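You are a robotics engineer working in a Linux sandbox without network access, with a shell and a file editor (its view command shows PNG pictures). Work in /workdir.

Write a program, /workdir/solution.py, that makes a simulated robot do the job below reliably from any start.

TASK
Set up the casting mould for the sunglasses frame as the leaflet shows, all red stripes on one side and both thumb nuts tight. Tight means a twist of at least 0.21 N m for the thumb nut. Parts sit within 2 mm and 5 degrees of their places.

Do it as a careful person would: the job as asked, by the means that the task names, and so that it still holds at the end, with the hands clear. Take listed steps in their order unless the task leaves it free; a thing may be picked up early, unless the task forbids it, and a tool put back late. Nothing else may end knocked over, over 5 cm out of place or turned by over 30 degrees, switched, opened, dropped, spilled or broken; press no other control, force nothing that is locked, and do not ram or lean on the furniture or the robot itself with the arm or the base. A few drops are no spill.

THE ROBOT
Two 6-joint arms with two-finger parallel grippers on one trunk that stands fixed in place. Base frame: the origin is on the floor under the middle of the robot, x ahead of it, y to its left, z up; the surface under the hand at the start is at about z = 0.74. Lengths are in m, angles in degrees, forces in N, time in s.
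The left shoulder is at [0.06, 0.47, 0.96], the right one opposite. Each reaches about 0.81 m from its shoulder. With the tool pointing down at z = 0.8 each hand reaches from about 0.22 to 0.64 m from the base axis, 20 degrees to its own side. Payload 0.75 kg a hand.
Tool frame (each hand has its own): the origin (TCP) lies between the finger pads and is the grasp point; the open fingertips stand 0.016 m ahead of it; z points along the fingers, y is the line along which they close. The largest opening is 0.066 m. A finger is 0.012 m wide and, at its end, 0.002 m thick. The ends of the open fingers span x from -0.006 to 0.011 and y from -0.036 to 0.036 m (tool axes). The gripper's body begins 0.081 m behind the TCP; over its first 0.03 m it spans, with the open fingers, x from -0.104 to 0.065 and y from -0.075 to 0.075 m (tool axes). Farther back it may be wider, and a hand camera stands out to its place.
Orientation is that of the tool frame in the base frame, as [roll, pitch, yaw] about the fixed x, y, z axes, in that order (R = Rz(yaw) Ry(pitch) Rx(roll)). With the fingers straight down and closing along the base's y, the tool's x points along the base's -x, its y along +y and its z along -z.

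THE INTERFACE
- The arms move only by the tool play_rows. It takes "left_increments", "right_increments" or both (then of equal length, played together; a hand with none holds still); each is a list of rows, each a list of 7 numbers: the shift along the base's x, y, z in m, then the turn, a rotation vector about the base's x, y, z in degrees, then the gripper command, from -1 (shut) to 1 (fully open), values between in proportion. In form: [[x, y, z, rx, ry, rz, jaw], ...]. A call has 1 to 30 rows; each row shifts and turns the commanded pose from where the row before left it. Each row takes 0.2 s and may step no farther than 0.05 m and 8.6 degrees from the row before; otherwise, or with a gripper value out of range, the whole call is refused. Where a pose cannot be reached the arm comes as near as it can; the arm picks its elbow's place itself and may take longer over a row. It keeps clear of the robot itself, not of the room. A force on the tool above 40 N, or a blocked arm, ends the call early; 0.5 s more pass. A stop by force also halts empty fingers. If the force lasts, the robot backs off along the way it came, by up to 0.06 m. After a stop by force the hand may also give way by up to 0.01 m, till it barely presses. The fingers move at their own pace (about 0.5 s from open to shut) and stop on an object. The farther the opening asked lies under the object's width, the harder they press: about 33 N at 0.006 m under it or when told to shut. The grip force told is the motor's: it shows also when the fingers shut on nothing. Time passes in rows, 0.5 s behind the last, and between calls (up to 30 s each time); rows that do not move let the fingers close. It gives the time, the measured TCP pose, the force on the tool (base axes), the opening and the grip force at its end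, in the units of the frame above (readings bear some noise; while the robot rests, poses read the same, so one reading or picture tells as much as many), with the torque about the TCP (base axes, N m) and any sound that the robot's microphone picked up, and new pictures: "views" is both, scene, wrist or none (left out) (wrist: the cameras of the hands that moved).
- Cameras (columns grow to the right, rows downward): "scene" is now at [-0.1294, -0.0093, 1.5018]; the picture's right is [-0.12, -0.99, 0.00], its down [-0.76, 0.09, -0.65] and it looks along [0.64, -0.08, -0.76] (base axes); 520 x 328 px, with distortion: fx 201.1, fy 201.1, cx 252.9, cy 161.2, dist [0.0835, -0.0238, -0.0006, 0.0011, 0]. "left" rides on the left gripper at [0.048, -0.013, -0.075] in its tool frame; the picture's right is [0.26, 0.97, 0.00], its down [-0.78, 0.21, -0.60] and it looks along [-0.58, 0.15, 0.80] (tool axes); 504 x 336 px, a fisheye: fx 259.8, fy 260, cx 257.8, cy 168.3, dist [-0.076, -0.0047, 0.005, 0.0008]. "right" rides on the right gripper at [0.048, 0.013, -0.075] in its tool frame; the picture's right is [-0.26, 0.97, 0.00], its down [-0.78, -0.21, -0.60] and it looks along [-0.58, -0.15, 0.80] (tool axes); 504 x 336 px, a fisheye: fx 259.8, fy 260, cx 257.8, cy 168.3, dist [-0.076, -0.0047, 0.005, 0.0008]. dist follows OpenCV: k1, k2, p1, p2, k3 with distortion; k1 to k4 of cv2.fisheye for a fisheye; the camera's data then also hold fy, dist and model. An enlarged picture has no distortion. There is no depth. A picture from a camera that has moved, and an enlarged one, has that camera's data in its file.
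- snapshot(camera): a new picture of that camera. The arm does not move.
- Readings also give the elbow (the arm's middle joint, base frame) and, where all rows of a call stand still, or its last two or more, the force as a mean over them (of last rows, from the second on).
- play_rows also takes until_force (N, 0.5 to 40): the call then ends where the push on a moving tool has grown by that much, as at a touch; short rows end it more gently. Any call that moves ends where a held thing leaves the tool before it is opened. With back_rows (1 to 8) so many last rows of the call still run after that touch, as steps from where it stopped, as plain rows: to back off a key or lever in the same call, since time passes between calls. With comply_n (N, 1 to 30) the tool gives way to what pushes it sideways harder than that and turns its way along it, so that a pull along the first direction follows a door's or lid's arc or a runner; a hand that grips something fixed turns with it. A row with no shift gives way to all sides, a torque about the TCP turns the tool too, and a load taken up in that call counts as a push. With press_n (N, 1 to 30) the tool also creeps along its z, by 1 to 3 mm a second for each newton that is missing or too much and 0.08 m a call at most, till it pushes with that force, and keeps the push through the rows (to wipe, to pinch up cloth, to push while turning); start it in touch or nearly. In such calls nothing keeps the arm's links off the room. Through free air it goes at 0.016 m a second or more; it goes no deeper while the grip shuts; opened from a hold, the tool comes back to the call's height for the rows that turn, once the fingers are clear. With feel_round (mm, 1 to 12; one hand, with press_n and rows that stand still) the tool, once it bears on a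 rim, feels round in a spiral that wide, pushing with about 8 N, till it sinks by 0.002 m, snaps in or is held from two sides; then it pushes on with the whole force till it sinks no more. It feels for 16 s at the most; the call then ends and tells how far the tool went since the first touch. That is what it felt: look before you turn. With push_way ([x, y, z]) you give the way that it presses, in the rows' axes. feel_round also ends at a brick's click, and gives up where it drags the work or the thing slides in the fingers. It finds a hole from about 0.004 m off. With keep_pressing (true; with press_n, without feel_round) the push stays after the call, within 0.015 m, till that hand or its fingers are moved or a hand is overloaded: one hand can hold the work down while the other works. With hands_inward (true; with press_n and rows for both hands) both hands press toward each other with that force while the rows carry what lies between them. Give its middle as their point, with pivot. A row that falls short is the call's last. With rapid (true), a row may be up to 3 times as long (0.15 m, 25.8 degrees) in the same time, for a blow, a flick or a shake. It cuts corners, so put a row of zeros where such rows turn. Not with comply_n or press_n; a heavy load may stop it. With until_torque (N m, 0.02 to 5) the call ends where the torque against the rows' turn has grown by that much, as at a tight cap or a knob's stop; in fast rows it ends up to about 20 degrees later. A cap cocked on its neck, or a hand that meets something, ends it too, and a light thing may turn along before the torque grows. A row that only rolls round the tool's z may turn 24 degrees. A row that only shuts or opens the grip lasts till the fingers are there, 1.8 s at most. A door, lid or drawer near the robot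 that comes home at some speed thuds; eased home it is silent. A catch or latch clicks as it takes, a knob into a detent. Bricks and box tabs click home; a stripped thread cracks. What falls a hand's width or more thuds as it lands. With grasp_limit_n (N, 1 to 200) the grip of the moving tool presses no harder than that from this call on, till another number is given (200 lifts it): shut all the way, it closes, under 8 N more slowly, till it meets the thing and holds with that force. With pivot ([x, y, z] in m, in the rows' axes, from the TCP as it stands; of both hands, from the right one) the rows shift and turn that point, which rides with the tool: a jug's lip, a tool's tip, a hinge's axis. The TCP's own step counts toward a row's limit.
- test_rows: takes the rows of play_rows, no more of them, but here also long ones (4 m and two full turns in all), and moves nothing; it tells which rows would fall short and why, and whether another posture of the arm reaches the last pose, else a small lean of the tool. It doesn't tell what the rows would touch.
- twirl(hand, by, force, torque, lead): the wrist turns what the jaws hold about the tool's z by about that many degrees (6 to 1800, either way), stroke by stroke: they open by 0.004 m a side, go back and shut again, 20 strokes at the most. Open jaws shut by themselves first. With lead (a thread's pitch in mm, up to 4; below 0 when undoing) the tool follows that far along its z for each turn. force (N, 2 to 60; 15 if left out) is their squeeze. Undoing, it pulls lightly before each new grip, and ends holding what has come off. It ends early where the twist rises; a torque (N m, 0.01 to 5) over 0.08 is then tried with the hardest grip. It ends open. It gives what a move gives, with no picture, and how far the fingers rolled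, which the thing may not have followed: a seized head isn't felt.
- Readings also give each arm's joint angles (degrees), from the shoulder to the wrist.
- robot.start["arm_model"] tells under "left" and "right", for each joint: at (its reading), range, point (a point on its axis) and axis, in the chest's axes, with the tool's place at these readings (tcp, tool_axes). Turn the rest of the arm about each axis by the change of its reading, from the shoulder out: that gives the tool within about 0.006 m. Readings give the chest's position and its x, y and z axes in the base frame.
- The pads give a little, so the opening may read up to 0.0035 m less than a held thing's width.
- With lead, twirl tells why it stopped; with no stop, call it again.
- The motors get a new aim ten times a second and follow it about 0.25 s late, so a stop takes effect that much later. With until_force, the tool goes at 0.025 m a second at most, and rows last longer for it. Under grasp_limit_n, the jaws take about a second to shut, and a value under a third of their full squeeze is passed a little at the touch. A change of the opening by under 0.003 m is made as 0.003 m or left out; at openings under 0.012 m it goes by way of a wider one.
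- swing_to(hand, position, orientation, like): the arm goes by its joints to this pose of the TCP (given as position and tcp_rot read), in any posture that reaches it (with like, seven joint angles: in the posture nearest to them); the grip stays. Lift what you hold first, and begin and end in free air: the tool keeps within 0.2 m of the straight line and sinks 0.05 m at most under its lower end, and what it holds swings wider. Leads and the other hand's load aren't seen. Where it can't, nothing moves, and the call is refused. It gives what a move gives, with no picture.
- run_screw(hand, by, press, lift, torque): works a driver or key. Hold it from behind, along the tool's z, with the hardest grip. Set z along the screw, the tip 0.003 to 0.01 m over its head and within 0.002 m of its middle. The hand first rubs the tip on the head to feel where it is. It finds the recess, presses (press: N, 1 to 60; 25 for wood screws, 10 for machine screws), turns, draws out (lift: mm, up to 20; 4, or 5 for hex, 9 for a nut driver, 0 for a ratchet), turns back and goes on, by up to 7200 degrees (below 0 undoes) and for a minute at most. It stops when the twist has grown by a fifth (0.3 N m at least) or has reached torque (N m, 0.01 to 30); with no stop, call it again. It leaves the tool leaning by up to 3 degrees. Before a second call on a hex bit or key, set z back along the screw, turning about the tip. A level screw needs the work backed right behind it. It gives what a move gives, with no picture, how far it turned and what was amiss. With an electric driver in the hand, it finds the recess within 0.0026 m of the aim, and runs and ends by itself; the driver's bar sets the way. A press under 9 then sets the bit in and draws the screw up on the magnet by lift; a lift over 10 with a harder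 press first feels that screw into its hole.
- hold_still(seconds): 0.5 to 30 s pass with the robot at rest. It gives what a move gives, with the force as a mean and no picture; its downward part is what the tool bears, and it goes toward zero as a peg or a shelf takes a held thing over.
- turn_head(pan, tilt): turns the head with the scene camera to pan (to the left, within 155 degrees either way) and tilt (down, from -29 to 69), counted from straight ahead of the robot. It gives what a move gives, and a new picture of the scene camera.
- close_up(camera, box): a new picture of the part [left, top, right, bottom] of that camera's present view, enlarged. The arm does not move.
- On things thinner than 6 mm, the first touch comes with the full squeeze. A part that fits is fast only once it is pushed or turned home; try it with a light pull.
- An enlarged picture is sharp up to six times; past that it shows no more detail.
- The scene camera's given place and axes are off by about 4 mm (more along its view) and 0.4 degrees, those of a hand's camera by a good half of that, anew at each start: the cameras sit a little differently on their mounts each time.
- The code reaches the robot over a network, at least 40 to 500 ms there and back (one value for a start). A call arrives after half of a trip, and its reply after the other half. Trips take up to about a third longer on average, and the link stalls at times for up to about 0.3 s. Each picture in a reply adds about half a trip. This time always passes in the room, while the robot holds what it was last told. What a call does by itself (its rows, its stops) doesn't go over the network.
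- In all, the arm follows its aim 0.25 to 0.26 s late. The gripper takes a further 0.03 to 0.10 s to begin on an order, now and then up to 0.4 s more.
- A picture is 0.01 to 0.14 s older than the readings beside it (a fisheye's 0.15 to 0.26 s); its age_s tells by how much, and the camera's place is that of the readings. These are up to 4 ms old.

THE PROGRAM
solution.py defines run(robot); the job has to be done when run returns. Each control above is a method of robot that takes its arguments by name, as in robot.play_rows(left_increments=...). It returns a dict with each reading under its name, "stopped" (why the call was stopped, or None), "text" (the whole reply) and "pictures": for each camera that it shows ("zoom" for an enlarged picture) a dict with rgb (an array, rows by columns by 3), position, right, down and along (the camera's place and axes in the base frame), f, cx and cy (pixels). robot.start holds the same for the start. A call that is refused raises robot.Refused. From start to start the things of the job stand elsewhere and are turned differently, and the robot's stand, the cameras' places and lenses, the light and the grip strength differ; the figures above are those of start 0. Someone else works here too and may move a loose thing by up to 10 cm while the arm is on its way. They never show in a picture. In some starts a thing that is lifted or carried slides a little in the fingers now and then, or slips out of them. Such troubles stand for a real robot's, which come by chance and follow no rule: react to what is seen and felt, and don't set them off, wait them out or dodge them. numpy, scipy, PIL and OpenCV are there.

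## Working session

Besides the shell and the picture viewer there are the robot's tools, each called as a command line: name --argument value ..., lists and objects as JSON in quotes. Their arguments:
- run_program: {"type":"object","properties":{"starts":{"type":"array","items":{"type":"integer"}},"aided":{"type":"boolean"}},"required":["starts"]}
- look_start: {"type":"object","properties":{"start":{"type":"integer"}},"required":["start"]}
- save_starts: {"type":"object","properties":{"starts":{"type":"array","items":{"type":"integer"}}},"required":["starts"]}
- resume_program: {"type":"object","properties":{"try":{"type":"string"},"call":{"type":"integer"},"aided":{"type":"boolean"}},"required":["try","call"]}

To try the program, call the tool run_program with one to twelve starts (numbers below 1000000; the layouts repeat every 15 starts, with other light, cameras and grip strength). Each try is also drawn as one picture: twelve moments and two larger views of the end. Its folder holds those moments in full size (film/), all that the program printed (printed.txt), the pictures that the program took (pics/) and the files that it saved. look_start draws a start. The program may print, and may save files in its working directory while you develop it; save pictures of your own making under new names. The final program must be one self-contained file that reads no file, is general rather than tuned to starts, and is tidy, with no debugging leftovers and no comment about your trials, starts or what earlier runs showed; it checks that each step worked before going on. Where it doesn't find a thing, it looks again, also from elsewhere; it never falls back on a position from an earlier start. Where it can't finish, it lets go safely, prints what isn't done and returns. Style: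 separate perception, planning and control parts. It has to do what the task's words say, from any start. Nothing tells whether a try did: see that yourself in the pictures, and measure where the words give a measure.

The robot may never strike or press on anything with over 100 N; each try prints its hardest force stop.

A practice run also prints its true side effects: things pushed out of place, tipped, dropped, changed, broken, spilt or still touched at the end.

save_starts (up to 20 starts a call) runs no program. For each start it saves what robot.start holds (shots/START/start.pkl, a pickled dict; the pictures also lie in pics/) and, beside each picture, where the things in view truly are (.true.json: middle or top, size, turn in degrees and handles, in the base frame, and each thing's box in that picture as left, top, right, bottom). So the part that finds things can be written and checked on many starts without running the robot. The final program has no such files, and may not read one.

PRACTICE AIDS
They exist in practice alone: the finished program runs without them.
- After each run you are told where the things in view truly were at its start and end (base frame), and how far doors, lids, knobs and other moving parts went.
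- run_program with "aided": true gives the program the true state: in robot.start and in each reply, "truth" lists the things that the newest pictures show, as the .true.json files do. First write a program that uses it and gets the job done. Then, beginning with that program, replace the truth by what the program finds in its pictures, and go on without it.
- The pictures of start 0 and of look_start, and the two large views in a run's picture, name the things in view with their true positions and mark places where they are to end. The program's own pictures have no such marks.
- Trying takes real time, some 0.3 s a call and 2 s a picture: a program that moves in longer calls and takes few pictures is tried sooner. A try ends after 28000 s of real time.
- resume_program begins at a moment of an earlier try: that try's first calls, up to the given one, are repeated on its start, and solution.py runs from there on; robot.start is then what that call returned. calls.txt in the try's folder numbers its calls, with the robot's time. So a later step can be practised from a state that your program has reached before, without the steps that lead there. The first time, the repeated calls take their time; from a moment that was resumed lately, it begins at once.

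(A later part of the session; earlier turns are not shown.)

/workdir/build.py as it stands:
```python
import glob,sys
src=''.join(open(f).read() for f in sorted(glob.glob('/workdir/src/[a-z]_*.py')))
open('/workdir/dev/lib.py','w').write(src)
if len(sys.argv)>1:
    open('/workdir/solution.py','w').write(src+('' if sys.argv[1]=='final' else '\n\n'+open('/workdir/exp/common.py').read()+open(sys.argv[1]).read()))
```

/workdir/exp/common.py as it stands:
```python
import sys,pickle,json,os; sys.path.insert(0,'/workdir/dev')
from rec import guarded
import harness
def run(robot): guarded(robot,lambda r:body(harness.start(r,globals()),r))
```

```bash
cd /workdir; cat src/j_job.py
```

```text
class Job(Handling):
    """The steps of the leaflet, and what to do when one of them fails."""

    NEAR, TRIES = 0.40, 12
    is_upset = False

    def in_the_way(self, swept):
        bodies = [(each.solid, raised(each.pose, 1)) for each in swept]
        return [thing for thing in self.loose if clearance([(thing.solid, raised(thing.pose, 1))], bodies, 4 * MM) < 4 * MM]

    def put_aside(self, thing, keep_free=()):
        for action in (self.take, None)[bool(self.load):]:
            move = self.plan(thing, None, keep_free=keep_free)
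            if move is None:
                raise Trouble("the %s cannot be put aside" % thing.kind.name)
            self.report("aside", thing, move)
            action(thing, move) if action else self.put_down(move.end)

    def pull_near(self):
        """Draws the bolster towards the robot, so that the hands can work on it nearly upright."""
        start = self.bolster.pose
        edge = self.table.places[self.table.top & (np.abs(self.table.places[..., 1] - start[1, 3]) < 0.13), 0].min()
        goal = flat_frame(max(self.NEAR, edge + 0.07), start[1, 3], TABLE, np.sign(yaw_of(start)) * np.pi / 2)
        if start[0, 3] < goal[0, 3] + 0.025:
            return
        lane = [Thing(self.bolster.solid, pose) for pose in [start, *between(start, goal, 0.04)]]
        for thing in [self.load.thing] if self.load else self.in_the_way(lane):
            self.put_aside(thing, lane)
        holds = [self.reach_stud(arm, [each.pose for each in lane]) for arm in range(2)]
        for hand, _, _ in holds:
            hand.set_jaw(0, rest=4)
        for pose in between(self.bolster.pose, goal, 12 * MM):
            for hand, hold, _ in holds:
                hand.glide(pose @ hold, 3 * MM, free=False)
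        right, left = (apply(hand.pose, point) for hand, _, point in holds)
        self.bolster.pose = flat_frame(*(right + left)[:2] / 2, TABLE, np.arctan2(*((left - right) * goal[1, 0])[1::-1]))
        for hand, _, _ in holds:
            hand.ease()
        for hand, _, _ in holds:
            self.withdraw(hand)
        self.sight_mould([self.cameras.wide("right")], self.bolster.middle)
        self.report("pulled", None, self.bolster.pose[:2, 3] / MM, yaw_of(self.bolster.pose) / DEG)

    def reach_stud(self, arm, lane):
        """Sets the open fingers of one hand round the stud on its side, so that they can follow it along the lane.

        Gives the hand, its pose in the bolster's frame, and the point that pinches.
        """
        hand, grips, start = self.hands[SIDES[arm]], grips_of(STUD_FOOT), lane[0]
        foot = frame(None, np.array([STUD * (2 * arm - 1) * np.sign(start[1, 0]), 0, 14]) * MM)
        passing = [body for pose in lane for body in carried(start @ inverse(pose), self.obstacles(self.bolster))]
        first, *later = (Station([self.models[side] for side in SIDES], STUD_FOOT, grips, pose @ foot,
                                 passing + [self.bolster.body]) for pose in lane)
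        first.costs += np.mean([station.costs for station in later], axis=0)
        first.costs[1 - arm] = np.inf
        move = first_move([first, first], grips)
        if move is None:
            raise Trouble("the %s hand does not reach the bolster" % hand.side)
        self.report("stud", None, move)
        hand.jaw, goal = 36 * MM, move.start @ move.grip.pose
        hold = inverse(start) @ goal
        self.travel(hand, shifted(goal, 65 * MM * way_in(goal)), rest=4)
        self.sight_mould([self.cameras.wide(hand.side)], move.start[:3, 3])
        hand.jaw = move.grip.opening(5 * MM)
        if not self.reach(hand, self.bolster.pose @ hold, move.grip.point):
            raise Trouble("the %s hand does not get round the stud" % hand.side)
        return hand, hold, move.grip.point

    def review(self):
        """Looks over the small parts that stand free on the mould, which a hand may have brushed since they went in."""
        exposed = list(itertools.takewhile(lambda thing: thing.kind not in (None, CAVITY, COVER, BAR, NUT), self.mould[::-1]))
        for hand in self.hands.values():
            things = [thing for thing in exposed if (thing.middle[1] > self.bolster.middle[1] + 0.01) == (hand.side == "left")]
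            if things:
                self.park(self.other(hand))
                next(self.look_round(hand, [np.mean([thing.middle for thing in things], axis=0)], 0.15), None)
                self.inspect(hand, things)

    def off_place(self, thing, step):
        return np.abs(thing.middle - apply(self.seat(step), thing.solid.middle))

    def fetch(self, step):
        """Takes the best part for a step, or clears away what hinders that."""
        kind, seat = step[0], self.seat(step)
        if kind.large:
            self.review()
        if self.missing(kind):
            self.search_plate(kind) if kind.large else self.search(kind, *[self.last_seen[kind]] if kind in self.last_seen else [])
        parts = [thing for thing in self.loose if thing.kind is kind]
        if not parts:
            raise Trouble("no %s is to be seen" % kind.name)
        swept = [Thing(kind.solid, raised(seat, height)) for height in np.linspace(0, kind.entry + 10 * MM, 4)]
        hindering = [thing for thing in self.in_the_way(swept) if thing.kind is not kind]
        if hindering:
            return self.put_aside(hindering[0], swept)
        parts = self.in_the_way(swept) or parts
        options = [(move, thing) for thing in parts if (move := self.plan(thing, seat))]
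        if options:
            move, thing = min(options, key=lambda option: option[0].cost)
            self.report("plan", thing, move)
            in_place = self.off_place(thing, step).max() < 3 * MM and abs(thing.pose[2, 2]) > 0.96
            return self.set_upright(thing, move, step) if in_place and not kind.large else self.take(thing, move)
        for thing, neighbour in itertools.product(parts, self.loose):
            near = np.linalg.norm(thing.middle - neighbour.middle) < 0.08 + neighbour.solid.radius
            if near and neighbour is not thing and self.plan(thing, seat, [neighbour]) and self.plan(neighbour, None):
                return self.put_aside(neighbour)
        raise Trouble("no hand can bring the %s to its place" % kind.name)

    def deliver(self, step):
        """Brings the load to its place, or to where it can be taken anew."""
        thing = self.load.thing
        move = self.plan(thing, self.seat(step)) if thing.kind is step[0] and self.load.failures < 3 else None
        self.report("replan", thing, move)
        if move is None:
            self.put_aside(thing)
        elif move.final:
            self.insert(step, inverse(self.seat(step)) @ move.end)
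        else:
            self.put_down(move.end)

    def grip_nut(self, nut):
        """Sees how far down its stud a nut is, and grips it. Gives the hand and the joint angles of its stroke."""
        side, holds = turning_stroke([self.models[side] for side in SIDES], nut.pose, self.obstacles(nut),
                                     *((13, -3 * MM) if nut.snug else (44, 1.5 * MM)))
        hand, seat = self.hands[side], self.seat(nut.step)[2, 3]
        self.report("stroke", nut, side, len(holds), np.arccos(-holds[0][2, 2]) / DEG)
        self.park(self.other(hand))
        hand.jaw = 40 * MM
        self.travel(hand, raised(nut.pose @ holds[0], 36 * MM), rest=4)
        pictures = self.look_at(hand, nut, nut.pose)
        seen = self.sight_mould(pictures, nut.middle, nut)[0]
        match = fit(pictures, carried(seen, [nut.body]), seen @ nut.pose, FLAT * [0.3, 0.3, 3, 1, 1, 1], carried(seen, self.obstacles(nut)))
        if match.support < 0.5:
            raise Trouble("the thumb nut is not to be seen on its stud")
        height = np.clip((match.motion @ nut.pose)[2, 3] - seat, 0, THREAD)
        nut.pose, nut.snug = raised(nut.pose, seat + height - nut.pose[2, 3]), nut.snug and height < 1.5 * MM
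        self.report("nut", nut, height / MM, self.bolster.pose[:2, 3] / MM, match)
        if not self.reach(hand, seen @ nut.pose @ holds[0], PINCH):
            raise Trouble("the fingers do not get round the thumb nut")
        hand.set_jaw(0, rest=4)
        if abs(hand.width - 26 * MM) > 3 * MM:
            raise Trouble("the fingers missed the thumb nut")
        path = hand.model.joints_for(seen @ nut.pose @ holds)
        return hand, path - path[0] + hand.q

    def tighten(self, nut):
        """Gives a nut one stroke: a long one until it meets its seat, after that a slow one until it resists enough.

        The hand springs back a little when it is stopped, so the slow stroke goes on a little farther. The twist that is
        read then includes the joints' friction; unless it is well over what is asked, the stroke is repeated.
        """
        hand, path = self.grip_nut(nut)
        if nut.snug:
            path = ndimage.zoom(path[:10], (3, 1), order=1)
            nut.stops += bool(hand.follow(path[1:-8], 1, False, until_torque=TIGHT + 0.01))
            self.report("turned", nut, "slow", nut.stops, hand.torque[2], hand.width)
            hand.follow(path[np.abs(path - hand.q)[:-1, 5].argmin() + 1:][:8], 2, False)
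            nut.snug, nut.done = hand.torque[2] > TIGHT / 2, nut.stops >= (1 if hand.torque[2] > TIGHT + 0.09 else 3)
        else:
            nut.snug = bool(hand.follow(path[1:], 1, False, until_torque=0.12))
        self.report("turned", nut, nut.snug, hand.torque[2], hand.width, hand.q[5] / DEG)
        hand.ease()
        self.withdraw(hand)

    def placed(self, step):
        return next((thing for thing in self.mould if thing.step == step), None)

    def advance(self, step):
        """One action towards a step of the leaflet."""
        if self.load:
            self.deliver(step)
        elif self.placed(step):
            self.tighten(self.placed(step))
        else:
            self.fetch(step)

    def recover(self):
        """Gets the hands free after a mishap, and notes what has been dropped or moved."""
        dropped = self.load if self.load and not self.load.is_held else None
        if dropped:
            dropped.thing.pose, self.load = dropped.pose, None
            self.loose.remove(dropped.thing)
            self.last_seen[dropped.thing.kind] = dropped.thing.middle
        elif self.load:
            self.load.failures += 1
        for hand in self.hands.values():
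            hand.model.shunned += (hand.pose,)
            hand.ease()
            if self.passage(hand).room(hand.q) < 12 * MM:
                self.lift() if self.load and self.load.hand is hand else self.withdraw(hand)
        if self.mould_is_lost:
            self.search_mould()
        self.is_upset = self.mould_is_lost = False
        step = self.steps_left()[0] if dropped else None
        if dropped and dropped.thing.kind is step[0] and self.off_place(dropped.thing, step)[:2].max() < 6 * MM:
            self.loose.append(dropped.thing)
            self.confirm(dropped.hand, dropped.thing, step, self.turn_at(step, dropped.thing))

    def attempt(self, action, *arguments, times=1):
        """Tries an action; tells what went wrong the last time, if it never worked."""
        for _ in range(times):
            try:
                if self.is_upset:
                    self.recover()
                action(*arguments)
                return None
            except Exception as trouble:
                self.report("TROUBLE", None, trouble)
                self.is_upset, mishap = True, trouble
        return mishap

    def steps_left(self):
        return [step for step in LEAFLET if not any(thing.step == step and thing.done for thing in self.mould)]

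    def prepare(self):
        if trouble := self.attempt(self.survey, times=3):
            raise Trouble(trouble)
        self.report("found", None, *["%s%s%.1f" % (t.kind.name[:5], (t.middle / MM).round(0).astype(int), t.pose[2, 2]) for t in self.loose])
        self.attempt(self.pull_near, times=5)

    def assemble(self):
        """Works through the leaflet. Only a nut that cannot be proved tight does not hold up the steps after it."""
        tries = dict.fromkeys(LEAFLET, 0)
        while steps := [step for step in self.steps_left() if tries[step] <= self.TRIES or not self.placed(step)]:
            if tries[steps[0]] > self.TRIES:
                raise Trouble("the %s does not get to its place" % steps[0][0].name)
            self.report("step" if not self.load else "carry", None, LEAFLET.index(steps[0]), steps[0][0].name)
            tries[steps[0]] += 1 if self.attempt(self.advance, steps[0]) else 0.25
            if self.placed(LEAFLET[-1]):
                self.attempt(self.review)

    def clear_hands(self):
        """Sets down what is still held, if need be right below, and takes the hands away."""
        if self.load and self.attempt(self.put_aside, self.load.thing) and self.load:
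            hand = self.load.hand
            passage = self.passage(hand)
            below = (raised(hand.pose, -depth) for depth in np.arange(0, 1, 2 * MM))
            hand.glide(next(pose for pose in below if passage.room(hand.model.joints_for(pose)) < 2 * MM), 3 * MM, free=False)
            self.let_go(self.load.pose)
        for hand in self.hands.values():
            self.park(hand)


def run(robot):
    job = Job(robot)
    try:
        job.prepare()
        job.assemble()
    except Trouble as trouble:
        print("Stopped: %s." % trouble)
    if job.attempt(job.clear_hands, times=3):
        print("The hands could not be taken clear.")
    for kind, x, y, _ in job.steps_left():
        print("Not done: the %s at (%d, %d) mm on the bolster plate." % (kind.name, x, y))
```

```bash
cd /workdir; cat exp/from.txt 2>/dev/null; python3 build.py exp/n3.py; tail -c 1500 solution.py; free -m; ls runs | tail -12
```

```text
/workdir/runs/027_start7/state_0488.pk)
            side,holds=turning_stroke([hand.model],seat,J.obstacles(nut),count,(1.5 if across else z)*MM)
            if across:
                k=next(k for k in range(3,len(holds)-3) if abs(holds[k][0,1])<.1);holds=raised(holds[k-3:k+4],(z-1.5)*MM)
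            hand.jaw=40*MM;J.travel(hand,raised(seat@holds[0],40*MM),rest=4)
            seen=J.sight_mould(J.look_at(hand,nut,nut.pose),nut.middle,nut)[0];seat=J.seat(nut.step)
            J.reach(hand,seen@seat@holds[0],PINCH);hand.set_jaw(0,rest=4)
            p=hand.model.joints_for(seen@seat@holds);return p-p[0]+hand.q
        if nut.step[1]<0:
            turn('deep',path[:3],each=True)
            p=regrip(13,-3);p=2*p[0]-p if 0 else p
            hand.set_jaw(40*MM,rest=3);hand.follow(p[1:9],1);hand.set_jaw(0,rest=4)
            p=p-p[8]+hand.q;turn('back',p[8::-1],each=True);turn('fore',p,each=True)
            turn('deep2',regrip(13,-3))
        else:
            turn('deep',path,each=True)
            turn('deep2',regrip(13,-3))
        turn('deepfast',regrip(13,-3),12,1)
        turn('deeplong',regrip(30,-3),15,1)
        try: turn('across',regrip(44,-8,True))
        except StopIteration: pass
        hand.ease();J.withdraw(hand);nut.done=True
    Job.tighten=tighten
    try:
        if not J.bolster: J.prepare()
        J.assemble()
    except Trouble as t: r.note('FAILED',t)
    J.attempt(J.clear_hands,times=3)
    r.note('DONE' if not J.steps_left() else 'NOT DONE %s'%[LEAFLET.index(s) for s in J.steps_left()])
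               total        used        free      shared  buff/cache   available
Mem:            3984         379        3187          13         658        3605
Swap:              0           0           0
029_start14
029_start3
029_start6
029_start8
030_start10
030_start13
030_start16
030_start18
030_start2
030_start27
030_start5
030_start9
```

```bash
cd /workdir; cat src/i_job.py
```

```text
# How a part that does not go on is led round while it is pushed: each round's radius in mm and its force in N.
# Slender parts would tip over in the fingers, and get only the first three rounds.
FEELING = ((0.7, 3), (1.3, 3), (0.7, 7), (2, 3), (2.8, 3), (0.7, 14))
PUSHING = ((0.6, 4), (0.6, 9), (0.6, 16))


class Load:
    """A part in a hand: the grip that took it and its pose in the tool's frame."""

    def __init__(self, hand, thing, grip, held):
        self.hand, self.thing, self.grip, self.held, self.failures = hand, thing, grip, held, 0

    @property
    def pose(self):
        return self.hand.pose @ self.held

    @property
    def is_held(self):
        return abs(self.hand.width + 1 * MM - self.grip.width) < 3.5 * MM

    def tool_at(self, pose, height=0.0):
        return raised(pose, height) @ inverse(self.held)


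class Handling(Workplace):
    """Taking parts, setting them down and putting them into the mould."""

    def __init__(self, robot):
        super().__init__(robot)
        self.last_seen, self.mould_is_lost = {}, False

    def seat(self, step):
        return self.bolster.pose @ frame(None, np.array(step[1:]) * MM)

    def plan(self, thing, seat, without=(), keep_free=()):
        kind, obstacles = thing.kind, self.obstacles(thing, *without)
        models, grips = [self.models[side] for side in SIDES], grips_of(kind)
        if self.load:
            grip = self.load.grip
            grips = [Grip(inverse(self.load.held), grip.point, grip.line, grip.width, slack=3 * MM), *grips]
            start = InHand(SIDES.index(self.load.hand.side), grips)
        else:
            start = Station(models, kind, grips, thing.pose, obstacles)
        return plan_move(models, thing, grips, start, seat, obstacles,
                         lambda: open_spots(models, self.table, [*self.things(thing), *keep_free], kind.solid.radius))

    def look_at(self, hand, thing, pose):
        """A wide and an enlarged picture, the better one for this part first."""
        pictures = [self.cameras.wide(hand.side), self.cameras.close(hand.side, apply(pose, thing.solid.corners), 14)]
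        return pictures if thing.kind.large else pictures[::-1]

    def lose(self, thing, why):
        self.loose.remove(thing)
        self.last_seen[thing.kind] = thing.middle
        raise Trouble("the %s %s" % (thing.kind.name, why))

    def reach(self, hand, goal, point):
        """Lowers the open fingers round something; tells whether they got there."""
        hand.glide(hand.poised(goal, point, 30 * MM * way_in(goal)))
        for height, tolerance in ((19, 1.2), (8, 1.2), (2.5, 1.5), (0, 1.5)):
            hand.settle(shifted(goal, height * MM * way_in(goal)), point, tolerance * MM, free=height > 5)
        self.report("pinch", None, hand.error(goal, point))
        return np.linalg.norm(hand.error(goal, point)[:3]) < 4 * MM

    def pinch(self, thing, move):
        """Shuts the fingers on a part. Gives the pictures that it was aimed at by."""
        hand, grip = self.hands[move.side], move.grip
        self.park(self.other(hand))
        thing.pose, hand.jaw = move.start, max(grip.opening(8 * MM), 36 * MM)
        above = raised(thing.pose @ grip.pose @ frame(None, (0, 0, -0.022)), 0.018)
        self.travel(hand, raised(above, self.passage(hand).rise(above)), rest=4)
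        pictures, stands = self.look_at(hand, thing, thing.pose), abs(thing.pose[2, 2]) > 0.999
        match = fit(pictures, [thing.body], frame(None, thing.middle),
                    FLAT * ([1, 1, 1, 1, 1, 1.5] if stands else [1, 1, 1.5, 6, 6, 2]), self.obstacles(thing))
        if match.support < 0.45:
            self.lose(thing, "is not where it was")
        thing.pose, hand.jaw = match.motion @ thing.pose, grip.opening(3 * MM)
        if not self.reach(hand, thing.pose @ grip.pose, grip.point):
            self.lose(thing, "could not be reached")
        thing.home = thing.pose if thing.home is None else thing.home
        hand.set_jaw(0, rest=4)
        if hand.width > grip.width + 0.3 * MM and not thing.kind.large:
            raise Trouble("the fingers have shut on something beside the %s" % thing.kind.name)
        self.load = Load(hand, thing, grip, grip.squeezed(inverse(hand.pose) @ thing.pose))
        if not self.load.is_held:
            raise Trouble("the fingers missed the %s" % thing.kind.name)
        return pictures

    def take(self, thing, move):
        self.pinch(thing, move)
        self.load.hand.model.shunned += (self.load.hand.pose,) * (not move.final)
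        askew = move.grip.squeezed(inverse(self.load.hand.pose) @ thing.pose, flat=False)
        self.lift()
        self.check_hold(self.look_at(self.load.hand, thing, self.load.pose), askew)

    def lift(self):
        """Raises the load until it is clear of the table, and of the studs if it is on them."""
        load = self.load
        place = apply(inverse(self.bolster.pose), load.pose[:3, 3])
        on_mould = (np.abs(place[:2]) < [0.11, 0.03]).all()
        height = max((STUD_TOP + 12) * MM - place[2], 0) if on_mould else 35 * MM
        load.hand.glide(raised(load.hand.pose, height), 3 * MM, rest=3, free=not on_mould)

    def check_hold(self, pictures, *other_guesses):
        """Sees how the part sits in the fingers, where it may have slid; tells whether that could be made out."""
        load, options = self.load, []
        if not load.is_held:
            raise Trouble("the %s has slipped out of the fingers" % load.thing.kind.name)
        tool = load.hand.model.true_pose(pictures[0].joints)
        guesses = [(load.held, (1, 0.4, 0.8, 1.5, 3, 1.5), 0.03), (load.held, (3.5, 0.5, 3.5, 2, 8, 2), 0)]
        for held, spread, bonus in guesses + [(held, (2, 0.5, 1.5, 4, 3, 1.5), 0) for held in other_guesses]:
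            match = fit(pictures, [(load.thing.solid, tool @ held)], tool @ frame(None, load.grip.point),
                        np.array(spread) * np.repeat([MM, DEG], 3), self.obstacles(load.thing))
            options.append((match.support + bonus, inverse(tool) @ match.motion @ tool @ held))
        support, held = max(options, key=lambda option: option[0])
        load.held = held if support > 0.5 else load.held
        return support > 0.5

    def let_go(self, pose):
        hand, self.load.thing.pose = self.load.hand, pose
        hand.ease()
        self.load = None
        self.withdraw(hand)

    def withdraw(self, hand):
        hand.set_jaw(max(hand.width + 7 * MM, 12.5 * MM), rest=3)
        hand.glide(shifted(hand.pose, 35 * MM * way_in(hand.pose)), 3 * MM, rest=3)

    def put_down(self, pose):
        load = self.load
        self.travel(load.hand, load.hand.poised(load.tool_at(pose), load.grip.point, 30 * MM * UP), rest=3)
        seen = self.check_hold(self.look_at(load.hand, load.thing, load.pose))
        for height in (18, 9, 4, 1, -2):
            load.hand.nudge(load.tool_at(pose, height * MM), load.grip.point, free=height > 2)
        self.let_go(shifted(pose, (load.pose[:3, 3] - pose[:3, 3]) * [1, 1, 0]))
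        if not seen:
            self.lose(load.thing, "was set down askew")

    def sight_mould(self, pictures, point, *doubtful):
        """Notes where the mould stands. Gives the motion from there to where these pictures show its uppermost plate."""
        parts, anchor = [thing for thing in self.mould if thing not in doubtful], frame(None, point)
        if self.load:
            self.load.thing.pose = self.load.pose
        others, pictures = self.obstacles(*parts), sorted(pictures, key=lambda picture: picture.focal[0])
        bodies = [thing.body for thing in parts]
        whole = fit(pictures, bodies, anchor, FLAT * [1, 1, 2, 1, 1, 0.6], others)
        if whole.support < 0.64:
            whole = max(whole, fit(pictures, bodies, anchor, FLAT * [4, 4, 2, 1, 1, 2.5], others), key=lambda match: match.support)
        if whole.support < 0.5:
            self.mould_is_lost = True
            raise Trouble("the mould is not where it was")
        plate = next((thing for thing in parts[::-1] if thing.kind in (CAVITY, COVER)), self.bolster)
        others += [(thing.solid, whole.motion @ thing.pose) for thing in parts if thing is not plate]
        match = align(pictures, [(plate.solid, whole.motion @ plate.pose)], anchor, FLAT / [3, 3, 1, 2, 2, 5], (4, 2), others)
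        back = inverse(self.move_mould(whole.motion, point))
        return whole.motion @ back, match.motion @ whole.motion @ back

    def insert(self, step, turn):
        """Puts the load into its place, turned as planned."""
        load = self.load
        hand, thing, kind = load.hand, load.thing, load.thing.kind
        foot = kind.solid.middle * [1, 1, 0] + UP * kind.height * (turn[2, 2] < 0)
        mouth = shifted(load.tool_at(self.seat(step) @ turn, kind.entry), -0.065 * self.bolster.pose[:3, 1] * kind.large)
        self.travel(hand, hand.poised(mouth, apply(load.held, foot), 26 * MM * UP))
        hand.nudge(raised(mouth, 15 * MM), apply(load.held, foot), rest=4)
        pictures = self.look_at(hand, thing, load.pose)
        if not self.check_hold(pictures):
            raise Trouble("the %s is not to be made out in the fingers" % kind.name)
        seen = self.sight_mould(pictures, apply(raised(self.seat(step) @ turn, kind.entry), foot))[kind not in (BAR, WASHER, NUT)]
        goal, tip = load.tool_at(seen @ self.seat(step) @ turn), apply(load.held, foot)
        poised = hand.poised(raised(goal, kind.entry / 2), tip, (kind.entry / 2 + 14 * MM) * UP)
        if np.abs(hand.error(poised, tip) / np.repeat([6 * MM, 1 * DEG], 3)).max() > 1:
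            hand.glide(poised)
        end = max(THREAD * (kind is NUT), self.headroom(goal))
        level, goal = self.sink(hand, goal, tip, kind.entry, end)
        if level > (kind.slip + 2 * MM if kind.large else max(kind.entry - 2.5 * MM, end + 2.5 * MM)):
            raise Trouble("the %s does not go into its place" % kind.name)
        self.leave(step, turn, raised(goal, end))

    def headroom(self, goal):
        """How far above its goal the hand has to stop, lest the fingertips meet the mould."""
        load = self.load
        return next((height for height in np.arange(0, load.thing.kind.slip, 1 * MM) if clearance(
            hand_bodies(raised(goal, height), load.hand.width), self.obstacles(load.thing), 1 * MM) > 0), load.thing.kind.slip)

    def sink(self, hand, goal, tip, entry, end):
        """Lowers a part from the mouth of its place, feeling about where it does not go on.

        Gives the height at which it has stopped, and the goal as the place has guided it.
        """
        hand.nudge(raised(goal, entry + 8 * MM), tip)
        hand.settle(raised(goal, entry + 3.5 * MM), tip, 0.4 * MM)
        self.report("near", None, hand.error(raised(goal, entry), tip))
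        level, feeling = entry, FEELING if self.load.thing.kind.solid.radius > 0.025 else FEELING[:3]
        while level > end + 1.5 * MM:
            needed = max(level - 2.2 * MM, end + 1.5 * MM)
            hand.nudge(raised(goal, max(level - (4 if level > entry - 3 * MM else 7) * MM, end - 1 * MM)), tip, free=False)
            self.report("sink", None, hand.error(goal, tip))
            for radius, force in feeling if hand.error(goal, tip)[2] > end + 3.5 * MM else PUSHING:
                if hand.error(goal, tip)[2] > needed:
                    hand.bear([shifted(goal, offset) for offset in ring(0, radius * MM, 10) + [0]], tip, force)
                    self.report("bear", None, radius, force, hand.error(goal, tip))
            level = hand.error(goal, tip)[2]
            if level > needed:
                return level, goal
            goal = shifted(goal, hand.error(goal, tip)[:3] * [0.3, 0.3, 0])
        hand.bear([goal], tip, 4)
        self.report("home", None, hand.error(goal, tip))
        return hand.error(goal, tip)[2], goal

    def leave(self, step, turn, goal):
        """Lets go of a part in its place. It would wedge if the fingers still drew it aside."""
        hand, thing, point = self.load.hand, self.load.thing, self.load.grip.point
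        for _ in range(0 if thing.kind.large else 4):
            if np.hypot(*hand.error(goal, point)[:2]) > 0.6 * MM:
                hand.bear([goal], point, 2)
                self.report("centre", None, hand.error(goal, point))
        self.let_go(self.load.pose)
        self.confirm(hand, thing, step, turn)

    def confirm(self, hand, thing, step, turn):
        """Counts a part as being in its place, unless a look shows otherwise."""
        self.loose.remove(thing)
        self.mould.append(thing)
        thing.pose = raised(self.seat(step) @ turn, THREAD * (thing.kind is NUT))
        thing.step, thing.done = step, thing.kind is not NUT
        self.inspect(hand, [thing])
        for model in self.models.values():
            model.shunned = ()

    def turn_at(self, step, thing):
        """Of the turns that leave a part alike, the one that it would have in its place."""
        return max(thing.kind.alike, key=lambda turn: np.sum((self.seat(step) @ turn * thing.pose)[:3, :3]))

    def set_upright(self, thing, move, step):
        """Rights a part that leans in its place. If it is wedged there, pulling it out would lift the plate."""
        seen = self.sight_mould(self.pinch(thing, move), thing.middle)[1]
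        turn = self.turn_at(step, thing)
        goal = self.load.tool_at(seen @ self.seat(step) @ turn)
        beyond = shifted(goal, -1.2 * MM * unit(self.load.hand.error(goal, move.grip.point)[:3] * [1, 1, 0]))
        self.load.hand.bear([goal, beyond, beyond, beyond, goal], move.grip.point, 1)
        self.leave(step, turn, goal)

    def study(self, hand, thing):
        """Pictures of a part in the mould, with their camera's pose in the mould's own frame."""
        pictures = self.look_at(hand, thing, thing.pose)
        seen = self.sight_mould(pictures, thing.middle, thing)[1]
        back = inverse(seen @ self.bolster.pose)
        return [Picture(picture.data, back @ picture.pose, carried(back, picture.blockers)) for picture in pictures]

    def measure(self, pictures, thing):
        """A part's pose in the mould, what share of its tolerance it is off its place, and the match that tells so.

        The bar and the washers have more leeway, since the nuts will press them flat.
        """
        back = inverse(self.bolster.pose)
        foot = frame(None, apply(back, thing.middle) - UP * thing.kind.height / 2)
        match = fit(pictures, carried(back, [thing.body]), foot, np.array([0.5, 0.5, 2, 3, 3, 1.5]) * np.repeat([MM, DEG], 3),
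                    carried(back, self.obstacles(thing)))
        pose = self.bolster.pose @ match.motion @ back @ thing.pose
        off, lean = apply(pose, thing.solid.corners) - apply(thing.pose, thing.solid.corners), np.hypot(*match.motion[:2, 2])
        self.report("seat", thing, "side %.1f high %.1f..%.1f lean %.1f" % (np.linalg.norm(off[:, :2], axis=1).max() / MM, off[:, 2].min() / MM, off[:, 2].max() / MM, lean / DEG), match, len(pictures))
        share = max(np.linalg.norm(off[:, :2], axis=1).max() / (2 * MM), off[:, 2].max() / (2 * MM), lean / (3 * DEG))
        return pose, share / (2 if thing.kind in (BAR, WASHER) else 1), match

    def inspect(self, hand, things):
        """Looks at parts in the mould, in doubt from several sides. One that is not in its place counts as loose again."""
        if Passage(hand.model, OPEN, [], self.obstacles()).room(hand.q, 3 * MM) >= 3 * MM:
            hand.set_jaw(OPEN, rest=3)
        views, findings = {thing: [] for thing in things}, {}
        for _ in itertools.chain([None], self.look_round(hand, [np.mean([thing.middle for thing in things], axis=0)] * 3, 0.15)):
            for thing in list(views):
                views[thing][:0] = self.study(hand, thing)
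                findings[thing] = _, off, match = self.measure(views[thing], thing)
                if off < 0.75 and match.support > 0.6 and match.count > 25:
                    del views[thing], findings[thing]
            if not views:
                return
        for thing, (pose, off, match) in findings.items():
            if match.support < 0.45 or off > 1 + 0.2 * thing.faults:
                self.mould.remove(thing)
                self.loose.append(thing)
                thing.pose, thing.step, thing.done, thing.faults = pose, None, False, thing.faults + 1
                if match.support < 0.45:
                    self.lose(thing, "is not to be seen in its place")
                raise Trouble("the %s does not sit right" % thing.kind.name)
```

```bash
cd /workdir; cat dev/harness.py; cat build.py; cat src/g_control.py
```

```text
import traceback,pickle,json,sys,numpy as np,cv2,glob
def over(P,bodies,others=()):
    im=P.data['rgb'].copy();_,uv,_=P.edge_points(bodies,others)
    for u,v in uv: im[int(round(v)),int(round(u))]=(255,0,255)
    return im
def saver(G,r):
    names={id(v):k for k,v in G.items() if isinstance(v,G['Kind']) or isinstance(v,G['Solid']) or isinstance(v,type) and v.__module__==G['Job'].__module__}
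    names.update({id(v.solid):k+'.solid' for k,v in G.items() if isinstance(v,G['Kind'])})
    class P(pickle.Pickler):
        def persistent_id(s,o): return 'robot' if o is r else names.get(id(o))
    return P
def loader(G,r,path):
    class U(pickle.Unpickler):
        def persistent_load(s,k): return r if k=='robot' else G[k[:-6]].solid if k.endswith('.solid') else G[k]
    return U(open(path,'rb')).load()
def start(r,G):
    globals().update({k:G[k] for k in('MM','DEG','apply','inverse','to_twist','frame','rot_z','rotation_vector','Job','Hand','Thing','Move','Match')})
    P=saver(G,r)
    def save(J):
        pic=J.table.picture;pic.__dict__.pop('grain',None)
        P(open('state_%04d.pk'%r.n,'wb')).dump(J);r.note('STATE',r.n)
    Job.save=save
    def report(s,what,thing=None,*a):
        out=[]
        for x in a:
            if isinstance(x,Match): out.append('sup %.2f n %d'%(x.support,x.count))
            elif isinstance(x,Move):
                q=[s.models[x.side].joints_for(p@x.grip.pose)/DEG for p in(x.start,x.end)];lean=[np.arccos(np.clip(-(p@x.grip.pose)[2,2],-1,1))/DEG for p in(x.start,x.end)]
                out.append('%s cost %.2f w%.0f final %s lean %.0f>%.0f q %s end %s'%(x.side,x.cost,x.grip.width/MM,x.final,*lean,q[1].round(0),(x.end[:3,3]/MM).round(0)))
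            elif isinstance(x,np.ndarray) and x.shape==(6,): out.append('%s %s'%(x[:3]/MM,x[3:]/DEG))
            elif isinstance(x,Exception) and not isinstance(x,G['Trouble']): out.append('BUG %r %s'%(x,' < '.join('%s:%d'%(f.name,f.lineno) for f in traceback.extract_tb(x.__traceback__)[::-1])))
            else: out.append(str(x))
        r.note(' ',what,thing.kind.name if getattr(thing,'kind',None) else '',*out)
        if what in('step','stroke'): save(s)
        if what in('seat','nut') and r.truth: truth(r,s,thing.kind)
    G['Workplace'].report=report
    fit=G['fit']
    def fit_(pictures,bodies,anchor,spread,others=(),**k):
        m=fit(pictures,bodies,anchor,spread,others,**k);who=sys._getframe(1).f_code.co_name
        if who not in('sight','lay_flat','survey'):
            t=to_twist(inverse(anchor)@m.motion@anchor);r.note('     fit',who,'mm',t[:3]/MM,'deg',t[3:]/DEG,'sup %.2f n %d'%(m.support,m.count))
            ims=[over(P,[(s,m.motion@p) for s,p in bodies],others) for P in pictures[:3]];r.show(who,np.hstack([np.pad(i,((0,504-len(i)),(0,0),(0,0))) for i in ims]))
        return m
    G['fit']=fit_;nu=Hand.nudge
    def nudge(s,goal,point,*a,**k):
        q0=s.q;o=nu(s,goal,point,*a,**k);e=s.error(goal,point)
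        r.note('       nudge z%.1f'%(apply(goal,point)[2]/MM-740),'err',rot_z(-s.q[0])@e[:3]/MM,e[3:]/DEG,'dq',(s.q-q0)[:3]/DEG,'F',s.force.round(0),'w%.1f'%(s.width/MM))
        r.mark(goal=goal,point=point,q=s.q,aim=s.model.backward(s.command));return o
    Hand.nudge=nudge
    if r.start.get('time',0)>0.5:
        path=open('/workdir/exp/from.txt').read().strip();r.n=int(path[-7:-3]);J=loader(G,r,path);r.note('RESUMED',path);return J
    return Job(r)
def truth(r,J,kind=None):
    B=[t for t in r.truth or() if 'bolster' in t['name']]
    r.note('TRUTH',*['%s %s'%(t['name'][:7],np.round(np.array(t['centre'])*1e3).astype(int)) for t in r.truth or() if kind is None or kind.name.split()[-1] in t['name'] and abs(t['centre'][1]+.07)<.15 or 'bolster' in t['name']])
import glob,sys
src=''.join(open(f).read() for f in sorted(glob.glob('/workdir/src/[a-z]_*.py')))
open('/workdir/dev/lib.py','w').write(src)
if len(sys.argv)>1:
    open('/workdir/solution.py','w').write(src+('' if sys.argv[1]=='final' else '\n\n'+open('/workdir/exp/common.py').read()+open(sys.argv[1]).read()))


# ======================================================================================
# Control
# ======================================================================================

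class Hand:
    """Moves one arm to true poses, making up for the sag and friction of its joints.

    A joint sticks until its aim leads it by a certain play, which grows with the load that it bears.
    """

    SAG = np.array([0, 0.18, 0.1, 0.3, 0.3, 0]) * DEG
    PLAY = np.array([0.12, 0.55, 0.36, 0.1, 0.11, 0.15]) * DEG
    PLAY_BY_LOAD = np.array([0, 0.065, 0, 0, 0, 0]) * DEG
    IDLE_LEAD = np.array([0.7, 0.75, 0, 0.7, 0.7, 0.7])

    def __init__(self, robot, model):
        self.robot, self.model, self.side = robot, model, model.side
        self.jaw = OPEN
        self.read(robot.start)
        self.command = raised(model.forward(self.q), 7 * MM)

    @property
    def pose(self):
        return self.model.true_pose(self.q)

    def read(self, reply):
        axes = Rotation.from_euler("xyz", reply[self.side + "_tcp_rot"], degrees=True).as_matrix()
        self.q = self.model.backward(frame(axes, reply[self.side + "_position"]))
        self.width = reply[self.side + "_width"]
        self.force = np.array(reply[self.side + "_contact_force"])
        self.torque = np.array(reply[self.side + "_ft_torque"])

    def band(self, q):
        """The aim at which the joints rest here without friction, and their play to either side of it."""
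        load = self.model.load(q)
        return q - self.SAG * load, self.PLAY + self.PLAY_BY_LOAD * np.abs(load)

    def play(self, commands, rest=0, **options):
        """Runs through commanded poses, a row each, and tells why it was stopped, if it was."""
        rows, jaw = [], 2 * self.jaw / OPEN - 1
        for command in commands:
            shift = command[:3, 3] - self.command[:3, 3]
            turn = rotation_vector(command[:3, :3] @ self.command[:3, :3].T) / DEG
            parts = int(max(np.linalg.norm(shift) / 0.049, np.linalg.norm(turn) / 8.5)) + 1
            rows += [[*(shift / parts), *(turn / parts), jaw]] * parts
            self.command = command
        rows += [[0.0] * 6 + [jaw]] * rest
        for first in range(0, len(rows), 30):
            reply = self.robot.play_rows(**{self.side + "_increments": rows[first:first + 30]}, **options)
            self.read(reply)
            if reply["stopped"] or "out of reach" in reply["text"]:
                self.command = self.model.forward(self.q)
                if not (reply["stopped"] and "until_torque" in options):
                    raise Trouble("the %s arm was stopped: %s" % (self.side, reply["stopped"] or "out of reach"))
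                return reply["stopped"]
        return None

    def follow(self, path, rest=0, free=True, **options):
        """Runs through joint angles, a row each. Where a joint turns back, its play is taken up first."""
        start = last = self.q
        middle, play = self.band(last)
        lead = (self.model.backward(self.command) - middle) / play
        gentle = np.abs(np.diff([start, *path], axis=0)).max() < 2 * DEG
        travels, aims = np.ptp([start, *path], axis=0) > 0.03 * DEG, []
        idle = self.IDLE_LEAD + np.eye(6)[ELBOW] * (0 if free else 9)
        for q in path:
            wanted = np.where(travels & (np.abs(q - last) > 0.002 * DEG), np.sign(q - last), np.clip(lead, -idle, idle))
            if gentle and (np.abs(wanted - lead) * play).max() > 0.5 * DEG:
                aims += [middle + play * (lead + (wanted - lead) * share) for share in (0.55, 0.9)]
            last, lead = q, wanted
            middle, play = self.band(q)
            aims.append(middle + play * lead)
        stopped = self.play([self.model.forward(aim) for aim in aims], rest, **options)
        if free and not stopped:
            self.learn(aims[-1], lead, self.q - start)
        return stopped

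    def learn(self, aim, lead, moved):
        """Corrects the belief about the commanded pose by where the joints came to rest in free air."""
        middle, play = self.band(self.q)
        slid = (moved * lead >= 0) & (np.abs(moved) > np.where(np.abs(lead) == 1, 0.04, 0.12) * DEG)
        aim = np.where(slid, (aim + middle + play * np.sign(moved)) / 2, np.clip(aim, middle - play, middle + play))
        self.command = self.model.forward(aim)

    def sweep(self, *goals, rest=0):
        """Goes by the joints through these joint angles."""
        path = [self.q]
        for goal in goals:
            ends = [self.model.forward(q)[:3, 3] for q in (path[-1], goal)]
            count = int(max(np.abs(goal - path[-1]).max() / (7 * DEG), np.linalg.norm(ends[1] - ends[0]) / 0.035)) + 2
            shares = np.linspace(0, 1, count + 1)[1:]
            path += list(path[-1] + np.outer((shares + (1 - np.cos(np.pi * shares)) / 2) / 2, goal - path[-1]))
        return self.follow(path[1:], rest)

    def glide(self, goal, step=5 * MM, rest=0, free=True):
        """Goes on a straight line to a true pose."""
        return self.follow(self.model.joints_for(np.array(between(self.pose, goal, step))), rest, free)

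    def error(self, goal, point):
        """How far a point that rides with the tool is from where it should be, and how far the tool is turned."""
        return np.r_[apply(self.pose, point) - apply(goal, point), rotation_vector(self.pose[:3, :3] @ goal[:3, :3].T)]

    def poised(self, goal, point, offset):
        """A pose off the goal from which the elbow need not move to get there."""
        return self.model.true_pose(self.model.posture(shifted(goal, offset), point, self.model.joints_for(goal), [ELBOW]))

    def nudge(self, goal, point, rest=1, free=True):
        """A short, slow move with the elbow still. The shoulder does not turn back for a small error of height.

        Where something holds the point up, the wrist would push it outward; so it aims inward when it may touch.
        """
        error, arm = self.error(goal, point), apply(goal, point) - self.model.shoulder
        if not free:
            goal = shifted(goal, 0.4 * max(error[2], 0) * arm[2] * arm * [1, 1, 0] / (arm[:2] @ arm[:2]))
        target = self.model.posture(goal, point, self.q, [ELBOW, SHOULDER][:1 + (-3 * MM < error[2] < 0.8 * MM)])
        count = int(np.linalg.norm(error[:3]) / (1.5 * MM)) + 1
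        return self.follow(np.linspace(self.q, target, count + 1)[1:], rest, free)

    def settle(self, goal, point, tolerance, free=True):
        """Nudges until the point is over its goal."""
        for _ in range(6):
            self.nudge(goal, point, free=free)
            error = self.error(goal, point)
            if np.hypot(*error[:2]) < tolerance and error[2] < 1.5 * MM:
                break

    def bear(self, goals, point, force):
        """Pushes down with this force while the light joints lead the point through the goals, and stops pushing."""
        points, axes, tool = self.model.chain(self.q)
        push = -force * self.SAG * np.cross(axes, apply(tool, point) - points)[:, 2]
        before, last, aims = self.model.backward(self.command), self.q, []
        for goal in goals:
            q = self.model.posture(goal, point, self.q, [ELBOW, SHOULDER])
            middle, play = self.band(q)
            aim = middle + play * (np.clip((q - last) / (0.03 * DEG), -1, 1) + np.eye(6)[SHOULDER])
            last, aim[ELBOW] = q, before[ELBOW]
            aims.append(aim + push)
        count = int(force / 4) + 3
        aims = [*np.linspace(before, aims[0], count)[1:-1], *aims, aims[-1], *np.linspace(aims[-1], aims[-1] - push, count)[:-1]]
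        self.play([self.model.forward(aim) for aim in [*aims, aim]])

    def ease(self):
        """Stops pushing."""
        middle, play = self.band(self.q)
        self.play([self.model.forward(np.clip(self.model.backward(self.command), middle - 0.8 * play, middle + 0.8 * play))], 1)

    def set_jaw(self, width, rest=1, **options):
        self.jaw = float(np.clip(width, 0, OPEN))
        return self.play([], rest, **options)
```

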